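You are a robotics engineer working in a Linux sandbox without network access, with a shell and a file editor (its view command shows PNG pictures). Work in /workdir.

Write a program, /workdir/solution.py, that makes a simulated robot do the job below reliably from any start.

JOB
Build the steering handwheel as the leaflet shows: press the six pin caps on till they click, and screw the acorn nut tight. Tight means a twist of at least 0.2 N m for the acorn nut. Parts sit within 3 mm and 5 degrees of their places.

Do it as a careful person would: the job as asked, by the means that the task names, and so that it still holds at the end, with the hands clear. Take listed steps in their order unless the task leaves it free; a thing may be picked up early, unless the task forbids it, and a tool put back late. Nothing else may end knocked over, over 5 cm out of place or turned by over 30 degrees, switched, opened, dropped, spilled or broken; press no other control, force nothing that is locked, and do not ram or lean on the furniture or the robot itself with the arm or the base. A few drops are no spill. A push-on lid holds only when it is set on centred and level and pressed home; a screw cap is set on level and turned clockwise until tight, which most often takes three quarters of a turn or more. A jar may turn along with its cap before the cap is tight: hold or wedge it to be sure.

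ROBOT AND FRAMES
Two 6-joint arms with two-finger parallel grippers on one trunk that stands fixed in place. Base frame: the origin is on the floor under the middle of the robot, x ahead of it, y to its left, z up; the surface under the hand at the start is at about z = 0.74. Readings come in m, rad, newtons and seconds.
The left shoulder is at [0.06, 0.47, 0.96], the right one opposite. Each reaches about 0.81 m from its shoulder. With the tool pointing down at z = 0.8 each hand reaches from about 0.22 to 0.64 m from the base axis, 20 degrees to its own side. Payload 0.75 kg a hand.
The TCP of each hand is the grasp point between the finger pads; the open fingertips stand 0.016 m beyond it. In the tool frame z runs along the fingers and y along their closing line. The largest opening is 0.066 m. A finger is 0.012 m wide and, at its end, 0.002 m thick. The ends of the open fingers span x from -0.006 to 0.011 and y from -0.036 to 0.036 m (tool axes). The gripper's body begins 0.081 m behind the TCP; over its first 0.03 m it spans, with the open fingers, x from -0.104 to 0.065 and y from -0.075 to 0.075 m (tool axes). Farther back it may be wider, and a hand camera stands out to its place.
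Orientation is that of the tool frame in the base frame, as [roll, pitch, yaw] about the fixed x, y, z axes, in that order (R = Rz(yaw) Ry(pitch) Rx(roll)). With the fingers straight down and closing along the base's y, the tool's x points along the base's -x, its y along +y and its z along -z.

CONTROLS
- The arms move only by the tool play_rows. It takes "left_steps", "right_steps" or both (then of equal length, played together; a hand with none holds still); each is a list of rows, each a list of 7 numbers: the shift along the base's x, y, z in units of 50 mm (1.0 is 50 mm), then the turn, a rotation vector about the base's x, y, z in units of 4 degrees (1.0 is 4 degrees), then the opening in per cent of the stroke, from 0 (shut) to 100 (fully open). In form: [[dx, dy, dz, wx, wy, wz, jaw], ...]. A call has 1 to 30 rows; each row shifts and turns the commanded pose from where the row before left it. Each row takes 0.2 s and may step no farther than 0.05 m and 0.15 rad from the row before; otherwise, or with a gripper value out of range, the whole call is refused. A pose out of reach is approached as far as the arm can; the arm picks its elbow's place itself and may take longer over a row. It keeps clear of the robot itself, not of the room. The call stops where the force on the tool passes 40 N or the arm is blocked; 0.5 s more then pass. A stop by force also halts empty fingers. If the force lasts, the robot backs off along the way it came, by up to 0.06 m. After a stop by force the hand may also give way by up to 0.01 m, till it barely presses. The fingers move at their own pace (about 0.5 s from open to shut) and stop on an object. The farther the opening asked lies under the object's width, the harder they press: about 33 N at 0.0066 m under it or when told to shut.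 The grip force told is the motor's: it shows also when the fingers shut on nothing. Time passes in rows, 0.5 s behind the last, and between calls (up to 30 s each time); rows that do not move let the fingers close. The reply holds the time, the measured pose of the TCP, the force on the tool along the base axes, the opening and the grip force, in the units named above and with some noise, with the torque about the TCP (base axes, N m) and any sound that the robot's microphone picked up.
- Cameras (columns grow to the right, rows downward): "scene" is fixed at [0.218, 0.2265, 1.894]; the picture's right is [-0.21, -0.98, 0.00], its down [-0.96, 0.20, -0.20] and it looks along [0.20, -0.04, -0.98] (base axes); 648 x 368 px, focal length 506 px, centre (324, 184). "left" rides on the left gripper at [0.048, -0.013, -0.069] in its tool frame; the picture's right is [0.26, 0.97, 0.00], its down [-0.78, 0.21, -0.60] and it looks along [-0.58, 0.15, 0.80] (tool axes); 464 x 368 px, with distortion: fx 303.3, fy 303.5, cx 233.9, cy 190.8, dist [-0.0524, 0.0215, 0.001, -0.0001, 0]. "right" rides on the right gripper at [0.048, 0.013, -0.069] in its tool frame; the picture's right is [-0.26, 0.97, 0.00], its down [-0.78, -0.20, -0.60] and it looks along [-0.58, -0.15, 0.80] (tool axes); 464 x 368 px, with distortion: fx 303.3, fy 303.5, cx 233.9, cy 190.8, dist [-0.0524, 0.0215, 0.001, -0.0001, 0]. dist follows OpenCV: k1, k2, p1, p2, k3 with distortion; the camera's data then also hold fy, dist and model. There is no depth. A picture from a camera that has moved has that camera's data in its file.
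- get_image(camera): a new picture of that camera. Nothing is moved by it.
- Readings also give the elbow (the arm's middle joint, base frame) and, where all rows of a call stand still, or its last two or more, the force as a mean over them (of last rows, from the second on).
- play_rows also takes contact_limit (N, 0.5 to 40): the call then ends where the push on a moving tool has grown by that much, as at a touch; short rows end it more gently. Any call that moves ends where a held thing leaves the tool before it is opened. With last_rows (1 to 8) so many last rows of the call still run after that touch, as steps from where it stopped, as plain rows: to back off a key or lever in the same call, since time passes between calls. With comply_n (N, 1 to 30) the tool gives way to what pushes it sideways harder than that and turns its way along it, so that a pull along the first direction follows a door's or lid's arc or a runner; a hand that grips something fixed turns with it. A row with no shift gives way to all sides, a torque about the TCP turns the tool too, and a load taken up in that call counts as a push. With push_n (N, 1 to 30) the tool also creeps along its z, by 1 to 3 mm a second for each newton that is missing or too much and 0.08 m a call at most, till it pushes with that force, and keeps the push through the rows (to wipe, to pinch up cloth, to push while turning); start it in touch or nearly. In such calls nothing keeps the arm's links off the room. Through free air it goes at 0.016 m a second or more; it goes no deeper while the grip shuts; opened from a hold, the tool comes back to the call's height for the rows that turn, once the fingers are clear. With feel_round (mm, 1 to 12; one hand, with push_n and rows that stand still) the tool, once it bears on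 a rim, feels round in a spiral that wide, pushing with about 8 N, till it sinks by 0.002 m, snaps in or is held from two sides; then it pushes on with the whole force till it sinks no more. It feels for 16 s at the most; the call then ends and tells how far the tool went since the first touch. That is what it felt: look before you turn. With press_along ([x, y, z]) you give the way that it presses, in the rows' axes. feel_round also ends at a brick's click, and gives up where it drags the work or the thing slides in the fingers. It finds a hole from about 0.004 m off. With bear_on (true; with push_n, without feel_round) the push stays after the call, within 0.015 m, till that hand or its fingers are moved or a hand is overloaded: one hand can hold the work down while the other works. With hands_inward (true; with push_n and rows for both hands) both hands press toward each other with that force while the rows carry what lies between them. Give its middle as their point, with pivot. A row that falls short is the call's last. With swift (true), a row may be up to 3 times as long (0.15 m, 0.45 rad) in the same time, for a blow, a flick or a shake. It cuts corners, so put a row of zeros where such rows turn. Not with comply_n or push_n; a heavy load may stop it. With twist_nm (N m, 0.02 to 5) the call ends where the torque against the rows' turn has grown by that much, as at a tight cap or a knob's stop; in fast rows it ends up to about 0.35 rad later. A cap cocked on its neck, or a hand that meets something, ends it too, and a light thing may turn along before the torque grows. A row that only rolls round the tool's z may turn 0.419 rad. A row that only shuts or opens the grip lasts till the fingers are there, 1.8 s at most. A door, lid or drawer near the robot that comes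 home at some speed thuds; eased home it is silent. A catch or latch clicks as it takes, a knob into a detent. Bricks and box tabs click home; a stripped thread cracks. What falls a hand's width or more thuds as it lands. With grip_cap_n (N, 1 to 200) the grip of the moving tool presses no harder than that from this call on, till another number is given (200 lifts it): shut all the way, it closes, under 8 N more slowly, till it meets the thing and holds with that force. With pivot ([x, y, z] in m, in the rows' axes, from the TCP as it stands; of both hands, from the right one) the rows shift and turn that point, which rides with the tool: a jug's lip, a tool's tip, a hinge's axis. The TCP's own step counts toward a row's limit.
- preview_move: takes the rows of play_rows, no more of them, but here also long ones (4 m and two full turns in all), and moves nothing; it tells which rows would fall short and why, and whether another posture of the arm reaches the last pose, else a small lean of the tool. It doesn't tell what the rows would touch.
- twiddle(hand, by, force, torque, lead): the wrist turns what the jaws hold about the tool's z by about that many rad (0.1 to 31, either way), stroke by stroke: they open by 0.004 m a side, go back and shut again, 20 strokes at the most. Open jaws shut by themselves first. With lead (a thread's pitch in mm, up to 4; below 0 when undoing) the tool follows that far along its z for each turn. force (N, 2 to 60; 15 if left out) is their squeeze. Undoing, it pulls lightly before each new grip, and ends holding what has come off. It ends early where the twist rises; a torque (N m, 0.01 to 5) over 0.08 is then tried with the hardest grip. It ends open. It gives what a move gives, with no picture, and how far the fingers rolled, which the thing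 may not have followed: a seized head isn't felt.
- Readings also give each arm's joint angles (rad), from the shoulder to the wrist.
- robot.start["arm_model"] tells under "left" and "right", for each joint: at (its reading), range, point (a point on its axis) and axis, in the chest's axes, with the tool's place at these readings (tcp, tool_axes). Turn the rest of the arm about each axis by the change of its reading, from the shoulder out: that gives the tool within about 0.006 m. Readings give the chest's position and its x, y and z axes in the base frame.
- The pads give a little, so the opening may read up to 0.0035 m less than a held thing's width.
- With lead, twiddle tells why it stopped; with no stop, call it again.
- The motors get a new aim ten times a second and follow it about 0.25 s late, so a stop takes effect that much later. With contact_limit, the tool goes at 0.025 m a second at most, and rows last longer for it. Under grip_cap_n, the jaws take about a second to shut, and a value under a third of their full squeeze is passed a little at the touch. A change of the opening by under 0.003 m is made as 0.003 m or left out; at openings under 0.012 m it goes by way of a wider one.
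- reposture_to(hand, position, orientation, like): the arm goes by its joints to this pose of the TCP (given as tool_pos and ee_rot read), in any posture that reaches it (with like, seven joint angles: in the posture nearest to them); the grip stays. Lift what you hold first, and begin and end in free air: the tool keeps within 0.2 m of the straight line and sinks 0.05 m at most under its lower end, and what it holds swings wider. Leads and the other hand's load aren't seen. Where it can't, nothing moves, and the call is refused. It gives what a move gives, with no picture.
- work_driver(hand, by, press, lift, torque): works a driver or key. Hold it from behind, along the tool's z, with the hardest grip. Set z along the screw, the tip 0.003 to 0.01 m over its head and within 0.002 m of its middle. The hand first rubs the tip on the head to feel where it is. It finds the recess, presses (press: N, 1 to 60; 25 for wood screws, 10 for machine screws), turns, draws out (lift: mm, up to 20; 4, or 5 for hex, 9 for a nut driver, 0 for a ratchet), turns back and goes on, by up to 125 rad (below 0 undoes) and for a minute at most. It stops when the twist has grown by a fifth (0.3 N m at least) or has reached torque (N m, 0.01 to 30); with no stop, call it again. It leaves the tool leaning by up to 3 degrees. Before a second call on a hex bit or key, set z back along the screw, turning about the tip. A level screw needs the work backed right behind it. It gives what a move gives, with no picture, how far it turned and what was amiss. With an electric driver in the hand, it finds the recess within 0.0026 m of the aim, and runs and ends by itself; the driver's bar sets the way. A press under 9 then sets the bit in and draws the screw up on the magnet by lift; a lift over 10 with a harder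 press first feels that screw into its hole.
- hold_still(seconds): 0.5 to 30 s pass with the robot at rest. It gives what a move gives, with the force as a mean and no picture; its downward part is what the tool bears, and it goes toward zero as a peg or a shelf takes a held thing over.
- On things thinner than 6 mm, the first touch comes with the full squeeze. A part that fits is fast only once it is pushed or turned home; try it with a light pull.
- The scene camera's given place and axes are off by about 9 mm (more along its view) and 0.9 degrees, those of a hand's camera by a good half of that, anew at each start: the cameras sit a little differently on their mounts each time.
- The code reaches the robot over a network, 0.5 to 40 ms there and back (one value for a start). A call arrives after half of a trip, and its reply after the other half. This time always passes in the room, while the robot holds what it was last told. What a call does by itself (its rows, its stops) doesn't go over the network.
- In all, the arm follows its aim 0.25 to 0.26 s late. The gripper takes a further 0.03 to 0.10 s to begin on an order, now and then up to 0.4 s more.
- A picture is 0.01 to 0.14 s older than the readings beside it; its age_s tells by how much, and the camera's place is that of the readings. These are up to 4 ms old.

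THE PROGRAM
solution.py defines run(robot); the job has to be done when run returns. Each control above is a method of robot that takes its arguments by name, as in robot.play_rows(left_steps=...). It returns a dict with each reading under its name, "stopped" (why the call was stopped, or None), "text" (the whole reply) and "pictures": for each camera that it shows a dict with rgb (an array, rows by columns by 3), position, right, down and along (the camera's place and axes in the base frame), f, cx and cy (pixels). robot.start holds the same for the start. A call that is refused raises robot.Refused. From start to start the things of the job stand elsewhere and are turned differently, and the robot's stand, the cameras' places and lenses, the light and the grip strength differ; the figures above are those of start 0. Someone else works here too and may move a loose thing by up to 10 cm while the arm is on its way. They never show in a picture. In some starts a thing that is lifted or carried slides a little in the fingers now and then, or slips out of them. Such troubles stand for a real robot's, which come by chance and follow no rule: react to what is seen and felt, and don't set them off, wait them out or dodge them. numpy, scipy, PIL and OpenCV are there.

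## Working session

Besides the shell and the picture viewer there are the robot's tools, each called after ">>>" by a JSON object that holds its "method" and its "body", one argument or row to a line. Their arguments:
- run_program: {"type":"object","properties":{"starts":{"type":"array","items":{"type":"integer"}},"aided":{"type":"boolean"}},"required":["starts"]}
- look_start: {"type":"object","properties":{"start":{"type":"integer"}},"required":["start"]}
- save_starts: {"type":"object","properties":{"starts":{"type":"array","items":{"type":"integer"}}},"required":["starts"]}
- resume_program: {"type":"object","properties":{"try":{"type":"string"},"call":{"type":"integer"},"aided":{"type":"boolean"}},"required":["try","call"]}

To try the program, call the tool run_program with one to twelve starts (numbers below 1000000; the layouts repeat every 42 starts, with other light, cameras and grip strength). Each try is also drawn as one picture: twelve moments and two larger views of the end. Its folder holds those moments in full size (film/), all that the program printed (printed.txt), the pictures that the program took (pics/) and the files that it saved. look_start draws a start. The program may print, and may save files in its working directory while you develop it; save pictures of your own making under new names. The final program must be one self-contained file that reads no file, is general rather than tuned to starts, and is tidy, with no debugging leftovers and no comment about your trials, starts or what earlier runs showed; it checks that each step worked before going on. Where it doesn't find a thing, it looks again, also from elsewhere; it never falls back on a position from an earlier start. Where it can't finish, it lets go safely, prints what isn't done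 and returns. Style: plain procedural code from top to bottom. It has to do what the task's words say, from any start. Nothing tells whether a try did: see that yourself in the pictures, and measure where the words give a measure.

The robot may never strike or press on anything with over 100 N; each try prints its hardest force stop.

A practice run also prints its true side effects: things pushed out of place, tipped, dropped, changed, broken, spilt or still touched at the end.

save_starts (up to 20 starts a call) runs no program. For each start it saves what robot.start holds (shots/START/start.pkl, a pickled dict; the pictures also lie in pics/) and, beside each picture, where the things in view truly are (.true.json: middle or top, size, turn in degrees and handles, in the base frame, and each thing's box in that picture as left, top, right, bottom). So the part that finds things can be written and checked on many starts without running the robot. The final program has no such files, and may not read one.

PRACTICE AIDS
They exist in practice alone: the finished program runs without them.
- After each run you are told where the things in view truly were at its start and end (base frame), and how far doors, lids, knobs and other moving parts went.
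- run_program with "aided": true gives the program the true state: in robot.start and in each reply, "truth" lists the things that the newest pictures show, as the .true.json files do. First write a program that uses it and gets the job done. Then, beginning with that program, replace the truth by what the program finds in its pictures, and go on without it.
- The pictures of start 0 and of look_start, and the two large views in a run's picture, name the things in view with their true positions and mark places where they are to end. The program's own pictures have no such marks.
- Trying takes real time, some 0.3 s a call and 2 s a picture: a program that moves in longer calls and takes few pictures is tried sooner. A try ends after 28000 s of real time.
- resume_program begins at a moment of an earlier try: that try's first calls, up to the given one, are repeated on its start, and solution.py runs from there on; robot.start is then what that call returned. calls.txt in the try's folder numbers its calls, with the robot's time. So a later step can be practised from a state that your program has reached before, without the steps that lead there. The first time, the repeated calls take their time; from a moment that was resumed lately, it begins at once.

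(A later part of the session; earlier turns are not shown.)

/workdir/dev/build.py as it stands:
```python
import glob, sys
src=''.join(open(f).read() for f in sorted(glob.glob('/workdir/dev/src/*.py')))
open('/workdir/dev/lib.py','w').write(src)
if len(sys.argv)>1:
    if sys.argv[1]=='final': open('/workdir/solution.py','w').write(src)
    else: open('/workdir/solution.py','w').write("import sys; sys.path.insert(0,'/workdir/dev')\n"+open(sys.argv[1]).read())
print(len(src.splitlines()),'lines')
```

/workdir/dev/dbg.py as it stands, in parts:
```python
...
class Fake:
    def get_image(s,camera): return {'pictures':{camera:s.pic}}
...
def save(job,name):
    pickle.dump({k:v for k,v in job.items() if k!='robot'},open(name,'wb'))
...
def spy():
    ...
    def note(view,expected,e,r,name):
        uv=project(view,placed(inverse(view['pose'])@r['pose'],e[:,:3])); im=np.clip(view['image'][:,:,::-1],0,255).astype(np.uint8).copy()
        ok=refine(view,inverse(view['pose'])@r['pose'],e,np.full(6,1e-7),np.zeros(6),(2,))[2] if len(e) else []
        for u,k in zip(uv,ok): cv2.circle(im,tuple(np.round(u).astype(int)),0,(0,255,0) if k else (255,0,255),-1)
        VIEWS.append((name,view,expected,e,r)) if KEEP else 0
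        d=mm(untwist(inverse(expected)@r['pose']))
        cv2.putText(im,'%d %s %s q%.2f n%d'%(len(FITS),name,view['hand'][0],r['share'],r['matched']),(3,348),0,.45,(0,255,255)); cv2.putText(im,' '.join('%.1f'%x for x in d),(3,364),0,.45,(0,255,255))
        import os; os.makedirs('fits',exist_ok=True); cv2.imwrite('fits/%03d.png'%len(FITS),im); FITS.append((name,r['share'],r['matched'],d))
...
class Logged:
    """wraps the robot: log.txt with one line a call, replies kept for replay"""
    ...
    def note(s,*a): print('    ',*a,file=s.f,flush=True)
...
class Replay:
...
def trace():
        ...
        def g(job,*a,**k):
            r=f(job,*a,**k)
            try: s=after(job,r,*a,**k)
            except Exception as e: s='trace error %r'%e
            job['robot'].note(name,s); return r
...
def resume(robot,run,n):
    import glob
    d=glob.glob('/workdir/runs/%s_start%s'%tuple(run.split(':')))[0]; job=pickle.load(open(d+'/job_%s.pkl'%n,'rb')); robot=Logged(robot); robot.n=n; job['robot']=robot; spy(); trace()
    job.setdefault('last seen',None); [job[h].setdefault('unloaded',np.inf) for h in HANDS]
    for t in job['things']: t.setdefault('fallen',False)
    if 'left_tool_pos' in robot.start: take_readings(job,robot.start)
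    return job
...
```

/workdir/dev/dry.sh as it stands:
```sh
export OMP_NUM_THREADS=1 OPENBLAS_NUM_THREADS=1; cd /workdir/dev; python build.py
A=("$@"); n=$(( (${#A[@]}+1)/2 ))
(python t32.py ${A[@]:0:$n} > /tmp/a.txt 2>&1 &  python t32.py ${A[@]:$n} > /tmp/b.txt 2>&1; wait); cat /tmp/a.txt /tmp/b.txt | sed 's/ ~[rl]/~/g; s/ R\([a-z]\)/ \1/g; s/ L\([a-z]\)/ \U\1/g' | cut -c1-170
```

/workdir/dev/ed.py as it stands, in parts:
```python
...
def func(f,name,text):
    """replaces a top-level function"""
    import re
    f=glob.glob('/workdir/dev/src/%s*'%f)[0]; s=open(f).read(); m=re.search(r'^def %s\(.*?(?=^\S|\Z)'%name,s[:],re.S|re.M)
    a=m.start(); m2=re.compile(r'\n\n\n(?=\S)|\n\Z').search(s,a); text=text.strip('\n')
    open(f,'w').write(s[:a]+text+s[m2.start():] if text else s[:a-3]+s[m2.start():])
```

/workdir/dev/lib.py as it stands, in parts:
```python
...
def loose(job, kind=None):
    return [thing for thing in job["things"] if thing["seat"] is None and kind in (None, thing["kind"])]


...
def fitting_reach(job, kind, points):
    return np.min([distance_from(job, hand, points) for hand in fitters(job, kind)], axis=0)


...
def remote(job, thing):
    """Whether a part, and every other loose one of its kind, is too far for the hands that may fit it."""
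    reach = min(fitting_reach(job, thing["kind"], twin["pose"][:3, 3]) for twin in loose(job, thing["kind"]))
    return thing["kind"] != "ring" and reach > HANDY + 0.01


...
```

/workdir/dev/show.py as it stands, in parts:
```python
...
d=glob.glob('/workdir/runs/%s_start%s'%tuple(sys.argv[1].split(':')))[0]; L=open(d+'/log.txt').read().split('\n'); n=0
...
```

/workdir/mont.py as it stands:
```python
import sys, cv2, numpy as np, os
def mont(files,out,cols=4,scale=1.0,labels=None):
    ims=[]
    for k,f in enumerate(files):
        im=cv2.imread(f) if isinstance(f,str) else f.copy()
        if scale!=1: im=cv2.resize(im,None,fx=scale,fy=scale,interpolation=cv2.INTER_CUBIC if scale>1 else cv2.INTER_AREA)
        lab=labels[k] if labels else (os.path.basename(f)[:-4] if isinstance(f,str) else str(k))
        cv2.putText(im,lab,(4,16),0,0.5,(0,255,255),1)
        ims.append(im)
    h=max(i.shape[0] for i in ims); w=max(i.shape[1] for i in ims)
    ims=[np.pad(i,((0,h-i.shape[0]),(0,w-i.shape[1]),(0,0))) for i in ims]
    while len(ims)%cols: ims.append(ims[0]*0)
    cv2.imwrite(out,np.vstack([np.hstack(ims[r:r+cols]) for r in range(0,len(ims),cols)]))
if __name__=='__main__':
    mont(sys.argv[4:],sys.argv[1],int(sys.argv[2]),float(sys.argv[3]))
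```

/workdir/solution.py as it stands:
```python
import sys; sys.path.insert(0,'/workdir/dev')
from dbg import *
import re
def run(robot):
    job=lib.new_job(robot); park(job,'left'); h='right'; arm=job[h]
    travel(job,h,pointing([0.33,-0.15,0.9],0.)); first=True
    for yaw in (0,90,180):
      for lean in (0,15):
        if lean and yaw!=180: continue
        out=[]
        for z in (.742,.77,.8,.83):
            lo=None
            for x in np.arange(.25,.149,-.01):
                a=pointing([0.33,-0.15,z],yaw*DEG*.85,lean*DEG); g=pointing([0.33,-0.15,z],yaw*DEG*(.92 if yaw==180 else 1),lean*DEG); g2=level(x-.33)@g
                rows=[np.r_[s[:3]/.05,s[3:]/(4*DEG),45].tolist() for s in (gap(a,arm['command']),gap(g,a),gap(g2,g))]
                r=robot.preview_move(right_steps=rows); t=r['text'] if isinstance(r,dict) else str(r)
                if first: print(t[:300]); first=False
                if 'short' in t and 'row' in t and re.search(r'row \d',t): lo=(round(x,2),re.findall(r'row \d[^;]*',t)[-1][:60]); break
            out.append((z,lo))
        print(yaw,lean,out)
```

```bash
cd /workdir; cat dev/t32.py; bash dev/dry.sh 18 26; cat dev/t68.py; cat dev/src/30_shapes.py | sed -n 150,220p
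```

```text
"""planner dry run on the true layouts"""
from dbg import *
import truthlib, time
class R: pass
def dry(i,verbose=False):
    r=R(); r.start=pickle.load(open(f'/workdir/shots/{i}/start.pkl','rb')); job=lib.new_job(r); T=truthlib.truth(i)
    rng=np.random.default_rng(i)
    for h in HANDS: job[h]['bias']=rng.uniform(-1,1,size=6)*np.array([2,1,1,5.5,3,3])*DEG
    f=[t for t in T if t['name']=='wheel frame'][0]; job['places']=[truth_pose(f)]; cheat(job,T)
    job['rest']=np.r_[loose(job,'ring')[0]['pose'][:2,3],REST_RADIUS][None]
    measure_room(job,[]); n,a,b=job['edges']; fy=job['places'][0][1,3]; job['edges']=(n-.015,min(a-.02,fy-.56),max(b+.02,fy+.56))
    log=[]
    def pick(job,way):
        job['things']=without(job['things'],way['thing']); job[way['hand']]['held']=way['thing']; lean=np.degrees(np.arccos(-way['approach'][2,2].clip(-1,1)))
        log.append('%s%s%s'%(way['hand'][0].upper(),way['thing']['kind'][0],'%d'%round(lean) if lean>1 else '')+('!%.1f'%way['cost'] if way['cost']>3 else '')); return True
    def put(job,h,goal): t=job[h]['held']; t['pose']=goal; job['things'].append(t); job[h]['held']=None
    def shift(job,yaw,leeway):
        for _ in range(10):
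            ch=gap(level(*job['stations'][0],0,yaw),job['frame']['pose'])*[1,1,0,0,0,1]
            if np.hypot(*ch[:2])<leeway and abs(ch[5])<8*DEG: return True
            h,g,s=best_stroke(job,ch)
            if not h: log.append('NOSTROKE'); return False
            job['frame']['pose']=displaced(job['frame']['pose'],s*ch); lean=round(np.degrees(np.arccos(min(1,-g[2,2])))); log.append('~'+h[0]+('%d'%lean if lean else ''))
        return False
    lib.pick,lib.put_down,lib.shift_wheel,lib.missing=pick,put,shift,lambda j:[]
    choose_stations(job); st=list(job['stations']); t0=time.time()
    ok=lib.make_room(job); first=draw(job); log.append('|'); ok=ok and shift(job,yaw_of(job['frame']['pose']),.012)
    for kind,slots in (('spoke',(0,2,4)),('spoke',(1,3,5)),('ring',(0,)),('cap',range(6)),('plate',(0,)),('nut',(0,))):
        if kind=='ring' and ok: del job['stations'][0]; log.append('|'); ok=lib.make_room(job) and shift(job,yaw_of(job['frame']['pose']),.012)
        while ok and open_slots(job,kind,slots) and loose(job,kind):
            sl=open_slots(job,kind,slots); ok=lib.make_room(job)
            h,th=min(itertools.product(fitters(job,kind),loose(job,kind)),key=lambda p:distance_from(job,p[0],p[1]['pose'][:3,3]))
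            ok=ok and lib.present(job,h,kind,sl); way=plan_fitting(job,h,th,sl)
            if way['cost']==np.inf and kind!='ring' and log.count('re')<2: log.append('re'); lib.relocate(job,th); continue
            if way['cost']==np.inf: log.append('NOWAY'+kind); ok=False; break
            pick(job,way); th.update(seat=way['seat'],slot=way['slot']); job['things'].append(th); job[h]['held']=None
    cv2.imwrite(f'/tmp/plan{i}.png',first if ok else draw(job))
    print(i,'OK' if ok else 'FAIL',*['D%.0f/%.0f'%tuple(100*distance_from(job,h,q) for h in HANDS) for q in st],'%.0fs'%(time.time()-t0),' '.join(log),flush=True)
if __name__=='__main__':
    for i in sys.argv[1:]: dry(int(i))
1995 lines
18 FAIL D68/43 D66/45 9s p c C10 n |~ s s~ s s s~ s10 | C~ R C c~ C~ C re re NOWAYcap
26 FAIL D69/49 D66/52 12s p C10 C n44 |~ s s~ s s s s10~ s |~ R C~ C~ C~ C C30~ C~ re re NOWAYcap
import t32
from t32 import *
for i in (18,26):
    box={}; f=lib.choose_stations
    t32.choose_stations=lambda job:(box.update(job=job),f(job))
    t32.dry(i); job=box['job']; th=loose(job,'cap')[0]; print(th['pose'][:2,3],[distance_from(job,h,th['pose'][:3,3]).round(3) for h in HANDS],job['frame']['pose'][:2,3],job['edges'],job['rest'])
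    for h in HANDS:
        arm=job[h]; th['pose']=level(*th['pose'][:3,3],bearing(th['pose'][:3,3]-arm['shoulder'])); print(h,len(free_spots(job,h,th)),np.degrees(arm['bias']).round(1))
        for lean in (38,44,48,52,56,60):
            sl=.004*np.sin(lean*DEG); tool=th['pose']@pointing([sl,0,.0015+sl],0,lean*DEG); fi,bo=gripper_points(tool,.03)
            print('  ',lean,'stretch %.3f'%stretch(arm,tool),np.degrees(joint_angles(arm,tool)-arm['bias']).round(),reaches(arm,tool),'body %.3f'%(bo[:,2].min()-TABLE),awkwardness(job,h,tool,.03,without(everything(job),th)))
    if kind == "frame":
        slotted = (rim | (radius < HUB_RADIUS)) & (z < np.where(y > SLOT_HALF, RIM_TOP, SLOT_FLOOR))
        pins = (np.hypot(x - PIN_CIRCLE, y) < PIN_RADIUS - 0.0002) & (z < PIN_TOP)
        middle = z < np.where(radius < STUD_RADIUS - 0.0002, STUD_TOP, RIM_TOP)
        return slotted | pins | (middle & (radius < BOSS_RADIUS)) | ((radius < RIM_IN) & (y < RIB_HALF) & (z < RIB_TOP))
    if kind == "plate":
        return (radius < HUB_RADIUS) & (z < np.where(radius < BOSS_RADIUS - 0.0002, PLATE_HEIGHT, PLATE_FLANGE))
    if kind == "cap":
        return inside_turned(CAP_PROFILE, z, radius)
    if kind == "nut":
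        return np.where(z < NUT_WALL, x < NUT_FLAT, inside_turned(NUT_PROFILE, z, radius))
    return rim & (z < RING_HEIGHT)


# Half length, half width and height of a box round each part.
BOUNDS = {"frame": (RIM_OUT, RIM_OUT, STUD_TOP), "ring": (RIM_OUT, RIM_OUT, RING_HEIGHT),
          "spoke": (-SPOKE_FOOT[0], SPOKE_SIDE / 2, SPOKE_SIDE), "plate": (HUB_RADIUS, HUB_RADIUS, PLATE_HEIGHT),
          "cap": (CAP_RADIUS, CAP_RADIUS, CAP_HEIGHT), "nut": (2 * NUT_EDGE, 2 * NUT_EDGE, NUT_HEIGHT)}


# How a part lies that has fallen over, in a level frame under it.
FALLEN = {"spoke": level(0, SPOKE_SIDE / 2, SPOKE_SIDE / 2) @ twist([0, 0, 0, np.pi / 2, 0, 0]),
          "cap": twist([-CAP_HEIGHT / 2, 0, CAP_RADIUS, 0, np.pi / 2, 0]),
          "nut": twist([-NUT_HEIGHT / 2, 0, NUT_FLAT, 0, np.pi / 2, 0])}


def body_pose(thing):
    return thing["pose"] @ FALLEN[thing["kind"]] if thing.get("fallen") else thing["pose"]


def within(things, points, shaped=True):
    """Which points of the room lie inside one of these things, or else in the box round one."""
    hit = np.zeros(points.shape[:-1], bool)
    for thing in things:
        local = placed(inverse(body_pose(thing)), points)
        near = (np.abs(local) < BOUNDS[thing["kind"]]).all(-1) & (local[..., 2] > 0)
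        hit[near] |= inside(thing["kind"], local[near]) if shaped else True
    return hit


def footprint(thing):
    """Discs, as x, y and radius, that cover a thing seen from above."""
    length, radius, height = BOUNDS[thing["kind"]]
    middles = np.array([[0, 0, height / 2]])
    if thing["kind"] == "spoke":
        middles, radius = middles + np.linspace(0.008 - length, SPOKE_END - 0.008, 11)[:, None] * [1, 0, 0], 0.011
    return np.c_[placed(thing["pose"], middles)[:, :2], np.full(len(middles), radius)]


def distance_to(discs, points):
    """How far points lie outside the nearest of these discs."""
    return (np.linalg.norm(points[..., None, :2] - discs[:, :2], axis=-1) - discs[:, 2]).min(-1)


def apart(discs, others):
    return (distance_to(discs, others) - others[:, 2]).min()


# A finger in the tool frame, y counted from its pad: the blade and the bulge at its root.
FINGER_BLADE = np.array([[8.9, 0, 14.8], [-1.3, 0, 14.2], [8.9, 1.5, 14.8], [-1.3, 1.5, 14.2],
                         [30, 4.5, -50], [22.5, 29, -50], [-24, 6, -50], [-24, 29, -50]]) / 1000
FINGER_ROOT = np.array([[30, 5, -50], [37, 6, -59], [30, 34, -50], [36, 34, -59], [0, 6, -60], [0, 60, -56]]) / 1000
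FINGER_EDGES = np.vstack([line([0.0093, 0.0007, 0.0131], [0.0162, 0.0149, -0.02], 20),
                          line([-0.0019, 0.0001, 0.0119], [-0.0167, 0.00425, -0.03], 20),
                          line([0.0074, 0.00017, 0.01476], [-0.0002, -0.00006, 0.01419], 10)])


def both_fingers(points, width):
    """Points of a finger, moved to each of the two fingers at this opening."""
    shifted = points + np.eye(points.shape[1])[1] * width / 2
    return shifted, shifted * [1, -1, 1, 1, -1, 1, 1][:points.shape[1]]
```

```bash
cd /workdir/dev; python t68.py; python -c "
import cv2,numpy as np
cv2.imwrite('/tmp/m.png',np.hstack([cv2.imread('/tmp/plan%d.png'%i) for i in (18,26)]))"
```

```text
18 FAIL D68/43 D66/45 9s Rp Rc Lc10 Rn | ~r Rs Rs ~r Rs Rs Rs ~r Rs10 | Lc ~r Lr Lc Rc ~r Lc ~r Lc re re NOWAYcap
[ 0.61 -0.03] [np.float64(0.743), np.float64(0.7)] [ 0.35 -0.12] (np.float64(0.238), np.float64(-0.758), np.float64(0.38)) [[0.48 0.19 0.13]]
left 96 [-0.4  0.4 -0.4 -4.6  2.8  0.4]
   38 stretch 0.618 [43. 78. 20.  5. 41. -0.] False body 0.027 inf
   44 stretch 0.602 [43. 78. 24.  5. 31. -0.] False body 0.018 inf
   48 stretch 0.593 [43. 73. 35.  5. 21. -0.] False body 0.011 inf
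   52 stretch 0.584 [43. 71. 42.  5. 12. -0.] False body 0.005 inf
   56 stretch 0.577 [43. 70. 47.  5.  4. -0.] False body -0.002 inf
   60 stretch 0.572 [43. 70. 50.  6. -3. -2.] False body -0.008 inf
right 96 [ 0.6  0.2 -0.  -4.2 -1.1  1.4]
   38 stretch 0.575 [38. 65. 48.  4. 30. -1.] True body 0.027 inf
   44 stretch 0.559 [38. 62. 56.  4. 18. -1.] True body 0.018 inf
   48 stretch 0.550 [38. 61. 61.  4. 11. -1.] False body 0.011 inf
   52 stretch 0.542 [38. 61. 64.  4.  4. -1.] False body 0.005 inf
   56 stretch 0.535 [38. 61. 67.  4. -3. -1.] False body -0.002 inf
   60 stretch 0.530 [38. 61. 69.  4. -9. -1.] False body -0.008 inf
26 FAIL D69/49 D66/52 12s Rp Lc10 Lc Rn44 | ~r Rs Rs ~r Rs Rs Rs Rs10 ~r Rs | ~r Lr Lc ~r Lc ~r Lc ~r Lc Lc30 ~r Lc ~r re re NOWAYcap
[0.65 0.06] [np.float64(0.718), np.float64(0.788)] [ 0.41 -0.09] (np.float64(0.30798889300106974), np.float64(-0.682), np.float64(0.43800000000000006)) [[0.56 0.23 0.13]]
left 96 [-0.  -0.5 -0.9  2.3  1.9  0.3]
   38 stretch 0.593 [35. 72. 36. -2. 34. -0.] False body 0.027 inf
   44 stretch 0.577 [35. 68. 47. -2. 21. -0.] True body 0.018 inf
   48 stretch 0.568 [35. 66. 53. -2. 13. -0.] True body 0.011 inf
   52 stretch 0.560 [35. 65. 57. -2.  5. -0.] False body 0.005 inf
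   56 stretch 0.553 [35. 65. 60. -0. -2. -2.] False body -0.002 inf
   60 stretch 0.547 [35. 65. 63. -2. -8. -0.] False body -0.008 inf
right 96 [ 0.5 -0.7  0.1 -3.6  0.  -0.9]
   38 stretch 0.662 [41. 79. 19.  4. 44.  1.] False body 0.027 inf
   44 stretch 0.647 [41. 81. 19.  4. 37.  1.] False body 0.018 inf
   48 stretch 0.637 [41. 82. 19.  4. 32.  1.] False body 0.011 inf
   52 stretch 0.629 [41. 83. 19.  4. 27.  1.] False body 0.005 inf
   56 stretch 0.622 [41. 84. 19.  4. 21.  1.] False body -0.002 inf
   60 stretch 0.616 [41. 85. 19.  4. 16.  1.] False body -0.008 inf
```

View /tmp/m.png

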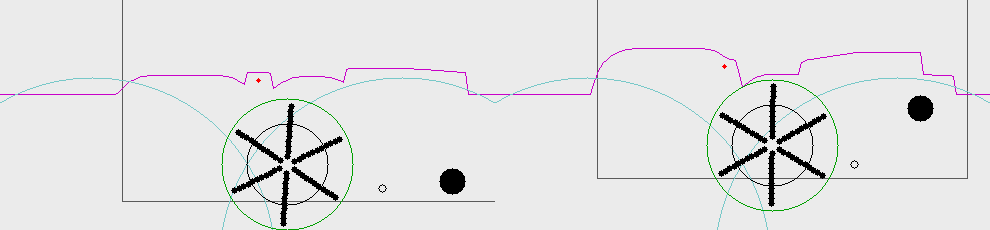

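```bash
cd /workdir/dev; cat ed.py; python - <<'E'
from ed import *
func('75','remote','''def remote(job, thing):
    """Whether a part is too far for the hands that may fit it. It can wait while another of its kind is handy,
    unless it takes so flat a reach that the finished wheel would be in the way."""
    own, *twins = (fitting_reach(job, thing["kind"], twin["pose"][:3, 3]) for twin in [thing] + loose(job, thing["kind"]))
    return thing["kind"] != "ring" and min(twins) > HANDY + 0.01 or thing["kind"] == "cap" and own > 0.67
''')
E
bash dry.sh 18 26
```

```text
import glob
def sub(f,a,b,n=1):
    f=glob.glob('/workdir/dev/src/%s*'%f)[0]; s=open(f).read(); assert s.count(a)>=1,(f,a); open(f,'w').write(s.replace(a,b,n))
def func(f,name,text):
    """replaces a top-level function"""
    import re
    f=glob.glob('/workdir/dev/src/%s*'%f)[0]; s=open(f).read(); m=re.search(r'^def %s\(.*?(?=^\S|\Z)'%name,s[:],re.S|re.M)
    a=m.start(); m2=re.compile(r'\n\n\n(?=\S)|\n\Z').search(s,a); text=text.strip('\n')
    open(f,'w').write(s[:a]+text+s[m2.start():] if text else s[:a-3]+s[m2.start():])
1996 lines
18 OK D68/43 D66/45 9s p c C10 n |~ c44 s s~ s s s~ s10 | C~ R C c~ C c~ C p n
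26 OK D69/49 D66/52 12s p C10 C C44 n44 |~ s s~ s s s s10~ s |~ R C~ C~ C~ C~ C C30~ C p n
```

```bash
cd /workdir/dev; cat > full.py <<'E'
from dbg import *
import traceback
def run(robot):
    import shutil; shutil.copy(lib.__file__,'lib_used.py'); robot=Logged(robot); spy(); trace(); f=lib.fit_part; p=lib.prepare; g=lib.fasten; box={}
    def fit_part(job,kind,slots):
        save(job,'job_%d.pkl'%robot.n); robot.note('MARK',robot.n,kind,list(slots)); r=f(job,kind,slots); robot.note('fit_part',kind,r); box['s']=box.get('s','')+(kind[0] if r else kind[0].upper()+'!'); return r
    def fasten(job,thing):
        r=g(job,thing); robot.note('fasten',thing['kind'],r); box['s']=box.get('s','')+('+' if r else '-!'); return r
    def prepare(job): box['job']=job; return p(job)
    lib.fit_part=fit_part; lib.prepare=prepare; lib.fasten=fasten
    try: lib.run(robot)
    except Exception: print(traceback.format_exc()[-600:])
    print(box.get('s')); save(box['job'],'job_end.pkl')
    if robot.truth: pickle.dump(robot.get_image(camera='scene')['truth'],open('end.pkl','wb'))
E
python - <<'E'
s=open('dbg.py').read()
s=s.replace("job.setdefault('last seen',None);","job.setdefault('last seen',None); job.setdefault('setbacks',0); job.setdefault('chance',np.random.default_rng(0));")
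open('dbg.py','w').write(s)
E
python build.py full.py; cat show.py
```

```text
1996 lines
import sys,re,glob
d=glob.glob('/workdir/runs/%s_start%s'%tuple(sys.argv[1].split(':')))[0]; L=open(d+'/log.txt').read().split('\n'); n=0
rng=[int(x) for x in sys.argv[2:4]]; quiet=len(sys.argv)>4; last=None
for l in L:
    if not l: continue
    note=l.startswith(' ')
    if not note: n=int(l.split()[0])
    s=re.sub(r' +',' ',l).replace('fit_part>','').replace('>move','').replace('[ ','[').replace('true-est','e').replace(' tilt 0','').replace('play ','').replace('-0. ','0 ').replace('0. ','0 ')
    s=re.sub(r'STOP stopped in row \d+ \(\w+ hand\): (.{0,42}).*',r'STOP \1',s)
    if rng:
        if rng[0]<=n<=rng[1] and ' get_ ' not in l and s!=last and (note or not quiet or 'STOP' in l or 'HEARD' in l): print(s[:140])
        last=s
    elif ('STOP' in l and 'twist' not in l) or ('HEARD' in l and 'HEARD snap'!=l[l.index('HEARD'):].strip()) or (note and re.search(r'False|None|error ',l) and 'seat_error' not in l and not re.match(r' +(close_on|relocate|thread_on|pick)',l)) or 'seat_error' in l and 'None' in l or re.match(r' +thread_on False',l):
        print((str(n) if note else '')+s[:125])
```

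>>> {"method": "run_program", "body": {
  "starts": [54,56,57,52],
  "aided": true
}}

```text
start 54: the program ran to its end; ended at 1441 s after 1054 calls; force stops 0; side effects: none; picture: runs/034_start54/film.png
truly, at the start (base frame, m): wheel frame middle [0.475, -0.18, 0.767], turned -90.0 degrees; wheel spoke middle [0.347, -0.549, 0.749], turned -93.0 degrees; wheel spoke middle [0.295, -0.594, 0.749], turned 92.0 degrees; wheel spoke middle [0.413, -0.431, 0.749], turned 105.0 degrees; wheel spoke middle [0.478, -0.527, 0.749], turned -89.0 degrees; wheel spoke middle [0.55, -0.527, 0.749], turned -95.0 degrees; wheel spoke middle [0.601, -0.51, 0.749], turned -88.0 degrees; face ring middle [0.49, 0.155, 0.758], turned -90.0 degrees; hub plate middle [0.309, -0.368, 0.748], turned -90.0 degrees; pin cap middle [0.304, 0.288, 0.748], turned -17.0 degrees; pin cap middle [0.316, 0.229, 0.748], turned -12.0 degrees; pin cap middle [0.285, -0.111, 0.748], turned 81.0 degrees; pin cap middle [0.474, 0.364, 0.748], turned -61.0 degrees; pin cap middle [0.396, 0.347, 0.748], turned -36.0 degrees; pin cap middle [0.367, -0.006, 0.748], turned -136.0 degrees; acorn nut middle [0.643, -0.117, 0.753], turned 9.0 degrees
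truly, at the end (base frame, m): wheel frame middle [0.386, -0.174, 0.767], turned 113.0 degrees; wheel spoke middle [0.347, -0.08, 0.757], turned 113.0 degrees; wheel spoke middle [0.487, -0.187, 0.757], turned -7.0 degrees; wheel spoke middle [0.285, -0.161, 0.757], turned 173.0 degrees; wheel spoke middle [0.324, -0.255, 0.757], turned -127.0 degrees; wheel spoke middle [0.448, -0.093, 0.757], turned 53.0 degrees; wheel spoke middle [0.425, -0.268, 0.757], turned -67.0 degrees; face ring middle [0.386, -0.173, 0.77], turned 113.0 degrees; hub plate middle [0.385, -0.174, 0.774], turned -106.0 degrees; pin cap middle [0.428, -0.274, 0.782], turned 103.0 degrees; pin cap middle [0.493, -0.188, 0.782], turned -156.0 degrees; pin cap middle [0.451, -0.088, 0.782], turned -144.0 degrees; pin cap middle [0.278, -0.161, 0.782], turned -55.0 degrees; pin cap middle [0.32, -0.261, 0.782], turned 39.0 degrees; pin cap middle [0.344, -0.074, 0.782], turned -149.0 degrees; ring rest middle [0.491, 0.156, 0.747], turned -90.0 degrees
The handwheel is built.
ssssssrc+c+c+c+c+c+pn+

start 56: the program ran to its end; ended at 1852 s after 1341 calls; force stops 0; side effects: none; picture: runs/034_start56/film.png
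truly, at the start (base frame, m): wheel frame middle [0.54, -0.119, 0.767], turned -90.0 degrees; wheel spoke middle [0.408, -0.512, 0.749], turned 73.0 degrees; wheel spoke middle [0.534, -0.291, 0.749], turned -12.0 degrees; wheel spoke middle [0.498, -0.465, 0.749], turned -101.0 degrees; wheel spoke middle [0.547, -0.462, 0.749], turned -90.0 degrees; wheel spoke middle [0.59, -0.427, 0.749], turned -86.0 degrees; wheel spoke middle [0.641, -0.449, 0.749], turned -83.0 degrees; face ring middle [0.527, 0.232, 0.758], turned -90.0 degrees; hub plate middle [0.363, -0.339, 0.748], turned -82.0 degrees; pin cap middle [0.318, 0.331, 0.748], turned 160.0 degrees; pin cap middle [0.355, 0.13, 0.748], turned 119.0 degrees; pin cap middle [0.359, 0.301, 0.748], turned -116.0 degrees; pin cap middle [0.331, 0.264, 0.748], turned -44.0 degrees; pin cap middle [0.335, 0.178, 0.748], turned -132.0 degrees; pin cap middle [0.498, 0.048, 0.748], turned 85.0 degrees; acorn nut middle [0.368, -0.153, 0.753], turned 179.0 degrees
truly, at the end (base frame, m): wheel frame middle [0.416, -0.082, 0.767], turned 3.0 degrees; wheel spoke middle [0.518, -0.076, 0.757], turned 3.0 degrees; wheel spoke middle [0.371, -0.172, 0.757], turned -117.0 degrees; wheel spoke middle [0.36, 0.003, 0.757], turned 123.0 degrees; wheel spoke middle [0.472, -0.167, 0.757], turned -57.0 degrees; wheel spoke middle [0.462, 0.009, 0.757], turned 63.0 degrees; wheel spoke middle [0.315, -0.087, 0.757], turned -177.0 degrees; face ring middle [0.416, -0.082, 0.77], turned -116.0 degrees; hub plate middle [0.416, -0.081, 0.774], turned -57.0 degrees; pin cap middle [0.308, -0.088, 0.782], turned -138.0 degrees; pin cap middle [0.357, 0.009, 0.782], turned 88.0 degrees; pin cap middle [0.367, -0.178, 0.782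], turned 5.0 degrees; pin cap middle [0.465, 0.015, 0.782], turned -165.0 degrees; pin cap middle [0.525, -0.075, 0.782], turned 67.0 degrees; pin cap middle [0.476, -0.172, 0.782], turned -96.0 degrees; acorn nut middle [0.416, -0.082, 0.795], turned 174.0 degrees
The handwheel is built.
ssssssrc+C!c+c+c+c+c+P!pn-!+

start 57: the program ran to its end; ended at 1349 s after 1060 calls; force stops 0; side effects: none; picture: runs/034_start57/film.png
truly, at the start (base frame, m): wheel frame middle [0.493, -0.014, 0.767], turned -87.0 degrees; wheel spoke middle [0.287, -0.376, 0.749], turned 124.0 degrees; wheel spoke middle [0.397, -0.362, 0.749], turned -91.0 degrees; wheel spoke middle [0.434, -0.315, 0.749], turned -93.0 degrees; wheel spoke middle [0.496, -0.473, 0.749], turned 89.0 degrees; wheel spoke middle [0.549, -0.299, 0.749], turned -89.0 degrees; wheel spoke middle [0.599, -0.394, 0.749], turned -87.0 degrees; face ring middle [0.504, 0.269, 0.758], turned -90.0 degrees; hub plate middle [0.329, -0.232, 0.748], turned -178.0 degrees; pin cap middle [0.321, 0.384, 0.748], turned 163.0 degrees; pin cap middle [0.283, 0.19, 0.748], turned -165.0 degrees; pin cap middle [0.363, 0.476, 0.748], turned -19.0 degrees; pin cap middle [0.32, 0.065, 0.748], turned -24.0 degrees; pin cap middle [0.306, 0.465, 0.748], turned -144.0 degrees; pin cap middle [0.405, -0.198, 0.748], turned 88.0 degrees; acorn nut middle [0.345, 0.201, 0.753], turned 81.0 degrees
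truly, at the end (base frame, m): wheel frame middle [0.346, -0.074, 0.767], turned -77.0 degrees; wheel spoke middle [0.443, -0.102, 0.757], turned -17.0 degrees; wheel spoke middle [0.273, -0.144, 0.757], turned -136.0 degrees; wheel spoke middle [0.322, 0.025, 0.757], turned 103.0 degrees; wheel spoke middle [0.249, -0.045, 0.757], turned 163.0 degrees; wheel spoke middle [0.42, -0.003, 0.757], turned 43.0 degrees; wheel spoke middle [0.37, -0.172, 0.757], turned -77.0 degrees; face ring middle [0.346, -0.074, 0.77], turned 44.0 degrees; hub plate middle [0.346, -0.074, 0.774], turned 128.0 degrees; pin cap middle [0.267, -0.148, 0.782], turned -54.0 degrees; pin cap middle [0.321, 0.032, 0.782], turned 173.0 degrees; pin cap middle [0.45, -0.105, 0.782], turned 141.0 degrees; pin cap middle [0.425, 0.001, 0.782], turned -59.0 degrees; pin cap middle [0.242, -0.043, 0.782], turned 33.0 degrees; acorn nut middle [0.346, -0.074, 0.795], turned 96.0 degrees; ring rest middle [0.503, 0.271, 0.747], turned -90.0 degrees
The handwheel is built.
ssssssrc+c+c+c+c+c+pn+

start 52: the program ran to its end; ended at 1028 s after 640 calls; force stops 0; side effects: none; picture: runs/034_start52/film.png
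truly, at the start (base frame, m): wheel frame middle [0.535, -0.023, 0.767], turned -91.0 degrees; wheel spoke middle [0.367, -0.377, 0.749], turned 59.0 degrees; wheel spoke middle [0.45, -0.35, 0.749], turned -92.0 degrees; wheel spoke middle [0.505, -0.314, 0.749], turned -90.0 degrees; wheel spoke middle [0.553, -0.381, 0.749], turned -89.0 degrees; wheel spoke middle [0.592, -0.353, 0.749], turned -90.0 degrees; wheel spoke middle [0.647, -0.371, 0.749], turned -94.0 degrees; face ring middle [0.539, 0.334, 0.758], turned -92.0 degrees; hub plate middle [0.405, -0.206, 0.748], turned -92.0 degrees; pin cap middle [0.335, 0.239, 0.748], turned 86.0 degrees; pin cap middle [0.357, 0.47, 0.748], turned 64.0 degrees; pin cap middle [0.536, 0.151, 0.748], turned 138.0 degrees; pin cap middle [0.373, 0.236, 0.748], turned -29.0 degrees; pin cap middle [0.469, 0.178, 0.748], turned 16.0 degrees; pin cap middle [0.37, -0.089, 0.748], turned 78.0 degrees; acorn nut middle [0.376, 0.089, 0.753], turned 85.0 degrees
truly, at the end (base frame, m): wheel frame middle [0.413, -0.034, 0.767], turned 129.0 degrees; wheel spoke middle [0.449, 0.06, 0.757], turned 69.0 degrees; wheel spoke middle [0.312, -0.049, 0.757], turned -171.0 degrees; wheel spoke middle [0.484, -0.179, 0.765], turned -75.0 degrees; wheel spoke middle [0.553, -0.381, 0.749], turned -89.0 degrees; wheel spoke middle [0.592, -0.353, 0.749], turned -90.0 degrees; wheel spoke middle [0.647, -0.371, 0.749], turned -94.0 degrees; face ring middle [0.539, 0.334, 0.758], turned -92.0 degrees; hub plate middle [0.393, -0.476, 0.748], turned -132.0 degrees; pin cap middle [0.335, 0.239, 0.748], turned 86.0 degrees; pin cap middle [0.357, 0.47, 0.748], turned 64.0 degrees; pin cap middle [0.373, 0.236, 0.748], turned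 -29.0 degrees; pin cap middle [0.498, -0.444, 0.748], turned 36.0 degrees; acorn nut middle [0.351, -0.284, 0.753], turned 117.0 degrees; ring rest middle [0.539, 0.334, 0.747], turned -92.0 degrees
The handwheel is not finished: a spoke could not be fitted, and the later steps are not done
ssS!S!S!
```

```bash
cd /workdir; python dev/show.py 034:52; echo ----; python dev/show.py 034:56; echo ---; python dev/show.py 034:54; echo ---; python dev/show.py 034:57
```

```text
90 confirm cap True fallen False [np.float64(0.8), np.float64(0.59), np.float64(0.61), np.float64(0.52), np.float64(0.59), np.f
95 confirm cap True fallen False [np.float64(0.84), np.float64(0.48), np.float64(0.54), np.float64(0.62), np.float64(0.46), np.
97 confirm nut True fallen False [np.float64(0.81), np.float64(0.52), np.float64(0.6), np.float64(0.5), np.float64(0.57), np.fl
127 track cap False #359 q0.00 n0 d[0 0 0 0 0 0.] e [-6 -52 0] yaw -0
137 confirm cap True fallen False [np.float64(0.89), np.float64(0.64), np.float64(0.59), np.float64(0.56), np.float64(0.54), np.
343 473s r thread_on>carry>travel p[447 -114 842] F[-2 -2 0] w0.0 STOP the held thing left the tool; the commande
343 thread_on False
347 fit_part spoke False
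367 confirm spoke False fallen True #529 q0.35 n68 d[-0.5 2.3 -0.3 0 0 -0.2] e [177 97 16] yaw -164 tilt 164
370 confirm spoke False fallen True #531 q0.34 n71 d[-5.6 1.2 -0.1 0 0 -2. ] e [141 -139 8] yaw 158
432 confirm spoke False fallen True #621 q0.38 n71 d[-0.9 3.8 -0.6 0 0 -2. ] e [-71 -495 8] yaw 70
489 search False
489 make_room False
489 fit_part spoke False
510 confirm spoke False fallen True #683 q0.35 n66 d[-16.2 2.5 -0.4 0 0 -0.3] e [178 107 16] yaw -164 tilt 164
513 confirm spoke False fallen True #685 q0.34 n71 d[1.9 -2.6 -0.3 0 0 -0.5] e [136 -145 8] yaw 159
539 confirm spoke False fallen True #699 q0.36 n54 d[-3.3 2.3 -0.2 0 0 0.1] e [251 126 0] yaw -178
554 confirm spoke False fallen True #709 q0.30 n61 d[-8.8 -2.1 -0.1 0 0 1. ] e [135 -276 8] yaw 160
579 confirm spoke False fallen True #795 q0.38 n68 d[-0.1 3.4 -0.4 0 0 -0.6] e [-73 -495 8] yaw 70
625 confirm spoke False fallen True #805 q0.30 n52 d[5.1 -3.7 0 0 0 -0.3] e [249 104 0] yaw 2
638 search False
638 make_room False
638 fit_part spoke False
----
90 confirm cap True fallen False [np.float64(0.81), np.float64(0.62), np.float64(0.64), np.float64(0.63), np.float64(0.64), np.
92 confirm cap True fallen False [np.float64(0.96), np.float64(0.67), np.float64(0.7), np.float64(0.64), np.float64(0.75), np.f
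94 confirm cap True fallen False [np.float64(0.91), np.float64(0.59), np.float64(0.49), np.float64(0.7), np.float64(0.68), np.f
97 confirm nut True fallen False [np.float64(0.82), np.float64(0.5), np.float64(0.49), np.float64(0.49), np.float64(0.54), np.f
132 205s r relocate>put_down>carry>travel p[552 -293 802] F[0 1 -2] w0.0 STOP the held thing left the tool; the commande
637 track cap False #470 q0.00 n0 d[0 0 0 0 0 0.] e [27 38 0] yaw 0
639 fit_part cap False
647 confirm cap True fallen False [np.float64(0.91), np.float64(0.65), np.float64(0.51), np.float64(0.59), np.float64(0.61), np.
1034 1203s r thread_on>carry>travel p[452 -483 795] F[1 0 1] w0.0 STOP the held thing left the tool; the commande
1034 thread_on False
1038 fit_part plate False
1046 confirm plate True fallen False #716 q0.91 n138 d[-0.8 0.7 0.4 0 -0.1 0 ] e [2 0 0] yaw 0
1135 tighten False
1173 tighten False
1211 tighten False
1236 1594s twid r screw_down p[416 -76 819] F[-2 -1 3] w22.0 STOP the grip shut on nothing | fingers rolled: 4.538 / strokes:
1289 tighten False
1305 screw_down False
1305 fasten nut False
---
90 confirm ring True fallen False #29 q0.76 n231 d[0.8 0.4 -0.8 0 0.1 0 ] e [-3 -4 0] yaw -0
93 confirm nut True fallen False [np.float64(0.76), np.float64(0.58), np.float64(0.6), np.float64(0.47), np.float64(0.51), np.f
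1018 tighten False
---
91 confirm ring True fallen False #27 q0.87 n236 d[0.2 -0.4 1.1 0 -0.1 0 ] e [2 -2 0] yaw -1
93 confirm cap True fallen False [np.float64(0.92), np.float64(0.53), np.float64(0.66), np.float64(0.67), np.float64(0.55), np.
95 confirm cap True fallen False [np.float64(0.88), np.float64(0.58), np.float64(0.57), np.float64(0.64), np.float64(0.7), np.f
97 confirm nut True fallen False [np.float64(0.87), np.float64(0.48), np.float64(0.53), np.float64(0.62), np.float64(0.58), np.
```

```bash
cd /workdir; python dev/show.py 034:56 1085 1341 q | cut -c1-135 | grep -v "track_wheel\|descend\|close_on True"; python dev/show.py 034:52 325 372; ls runs/034_start52/film
```

```text
 track nut True #728 q0.75 n88 d[0.1 -0.3 0.3 0 0 0.5] e [3 0 0] yaw 0
 track nut True #729 q0.67 n77 d[-0.2 0.3 1. 0 0 0.1] e [3 0 0] yaw 0
 pick nut right True cost 0.3 lean 0
 track_held True #730 q0.95 n53 d[0 -0.2 -1.2 0 -0.8 0 ] e [1 1 1] yaw 1
 track_held True #733 q0.95 n56 d[0.1 0.1 -0.1 0 0.1 0 ] e [1 1 0] yaw 0 tilt 1
 thread_on True
 fit_part nut True
1110 1304s twid r screw_down p[414 -77 808] F[0 0 0] w39.6 STOP the twist at the wrist rose to the torque asked for | fingers rolled: 2
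 tighten False
1148 1384s twid r screw_down p[413 -76 813] F[0 0 0] w39.3 STOP the twist at the wrist rose to the torque asked for | fingers rolled: 8
 tighten False
1185 1437s twid r screw_down p[416 -79 806] F[0 0 -1] w39.3 STOP the twist at the wrist rose to the torque asked for | fingers rolled: 
 tighten False
1236 1594s twid r screw_down p[416 -76 819] F[-2 -1 3] w22.0 STOP the grip shut on nothing | fingers rolled: 4.538 / strokes: 4 / stopp
1260 1689s twid r screw_down p[414 -81 801] F[1 1 0] w39.5 STOP the twist at the wrist rose to the torque asked for | fingers rolled: 0
 tighten False
1301 1783s twid r screw_down p[417 -78 808] F[2 0 0] w39.5 STOP the twist at the wrist rose to the torque asked for | fingers rolled: 7
 seat_error nut [-0.1 -0.2 0.7 1. 0 -0.6] #780 q0.86 n101 d[-0.1 -0.2 0.7 1. 0 -0.6]
 on_seat True
 screw_down False
 fasten nut False
1315 1816s twid r screw_down p[415 -83 800] F[0 1 -1] w39.6 STOP the twist at the wrist rose to the torque asked for | fingers rolled: 
 tighten True
 seat_error nut [0.1 -0.4 0.2 0.9 -0.2 2.9] #788 q0.94 n109 d[0.1 -0.4 0.2 0.9 -0.2 2.9]
 on_seat True
 screw_down True
 fasten nut True
325 451s r descend p[314 -43 783] F[-1 -1 1] w17.1
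326 452s r descend p[314 -43 782] F[0 0 2] w17.1
 descend [-0.3 -0.6 0 0.2] F2
 thread_on True
327 453s r let_go>set_jaw p[315 -42 781] F[0 0 5] w27.3
328 455s r let_go p[315 -41 843] F[0 0 -2] w26.9
329 456s r on_seat>set_jaw p[316 -40 846] F[0 1 -1] w66.1
 track_wheel True #493 q0.89 n948 d[-0.1 0.3 -0.3 0 0 0.1] e [-3 4 0] yaw 1
 seat_error spoke [0.6 0.3 0 1.3 0.1 -0.1] #494 q0.98 n143 d[0.6 0.3 0 1.3 0.1 -0.1]
 on_seat True
 fit_part spoke True
 MARK 330 spoke [2]
 make_room True
 shift_wheel True
331 461s r close_on>travel p[502 -305 831] F[-4 -1 0] w66.1
332 462s r close_on>travel p[508 -304 830] F[3 0 -1] w66.1
 track spoke True #495 q0.98 n119 d[0.4 0.2 0.6 0 0 -0.1] e [2 6 0] yaw 1
334 463s r close_on p[503 -308 792] F[1 0 0] w31.8
 track spoke True #496 q0.95 n155 d[0.4 0.1 1. 0 -0.1 -0.1] e [2 6 0] yaw 1
336 464s r close_on p[504 -307 779] F[-1 -1 1] w31.8
337 465s r descend p[504 -307 771] F[-2 0 1] w31.8
338 466s r descend p[504 -307 767] F[-3 -2 1] w31.8
339 467s r descend p[505 -306 764] F[-2 -1 1] w31.8
 descend [0.3 -0.1 0.8 -0.1] F1
340 468s r close_on>set_jaw p[506 -306 764] F[-3 0 2] w17.1
 close_on True
341 469s r pick p[508 -305 788] F[0 0 -2] w17.1
 pick spoke right True cost 1.0 lean 0
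342 470s r thread_on>carry>travel p[508 -305 809] F[0 1 -3] w17.1
343 473s r thread_on>carry>travel p[447 -114 842] F[-2 -2 0] w0.0 STOP the held thing left the tool; the commande
 thread_on False
344 474s r let_go>set_jaw p[447 -113 842] F[-1 0 0] w14.0
345 476s r let_go p[448 -112 901] F[0 0 -2] w14.0
346 479s r find_wheel>look_at>travel p[370 -85 981] F[0 0 -1] w66.1
 find_wheel True
 fit_part spoke False
 MARK 347 spoke [2]
348 484s r search>scan>look_at>travel p[409 -165 933] F[3 2 -1] w66.1
350 485s r search>scan>look_at>travel p[372 -213 939] F[2 2 0] w66.1
352 487s r search>scan>look_at>travel p[486 -204 928] F[-4 -2 0] w66.1
354 493s r search>scan>look_at>travel p[377 -66 936] F[-3 -3 -1] w66.1
356 494s r search>scan>look_at>travel p[467 -85 921] F[-4 -3 0] w66.1
358 497s r search>scan>look_at>travel p[265 -220 949] F[2 1 -1] w66.1
360 502s r search>scan>look_at>travel p[265 -75 932] F[2 3 -1] w66.1
362 505s r search>scan>look_at>travel p[365 -349 939] F[2 1 0] w66.1
364 507s r search>scan>look_at>travel p[546 -223 893] F[-3 -2 0] w66.1
366 515s r confirm>look_at>travel p[293 -278 854] F[2 2 -1] w66.1
 confirm spoke False fallen True #529 q0.35 n68 d[-0.5 2.3 -0.3 0 0 -0.2] e [177 97 16] yaw -164 tilt 164
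368 518s r confirm>look_at>park>travel p[310 -422 997] F[2 0 0] w66.1
369 520s l confirm>look_at>travel p[290 224 840] F[2 -2 -1] w66.1
 confirm spoke False fallen True #531 q0.34 n71 d[-5.6 1.2 -0.1 0 0 -2. ] e [141 -139 8] yaw 158
371 521s l search>scan>look_at>park>travel p[287 226 854] F[-1 -1 -2] w66.1
372 524s l search>scan>look_at>park>travel p[298 423 1001] F[2 -2 1] w66.1
00_0s.png
01_43s.png
02_69s.png
03_133s.png
04_183s.png
05_263s.png
06_328s.png
07_455s.png
08_564s.png
09_790s.png
10_929s.png
11_1028s.png
```

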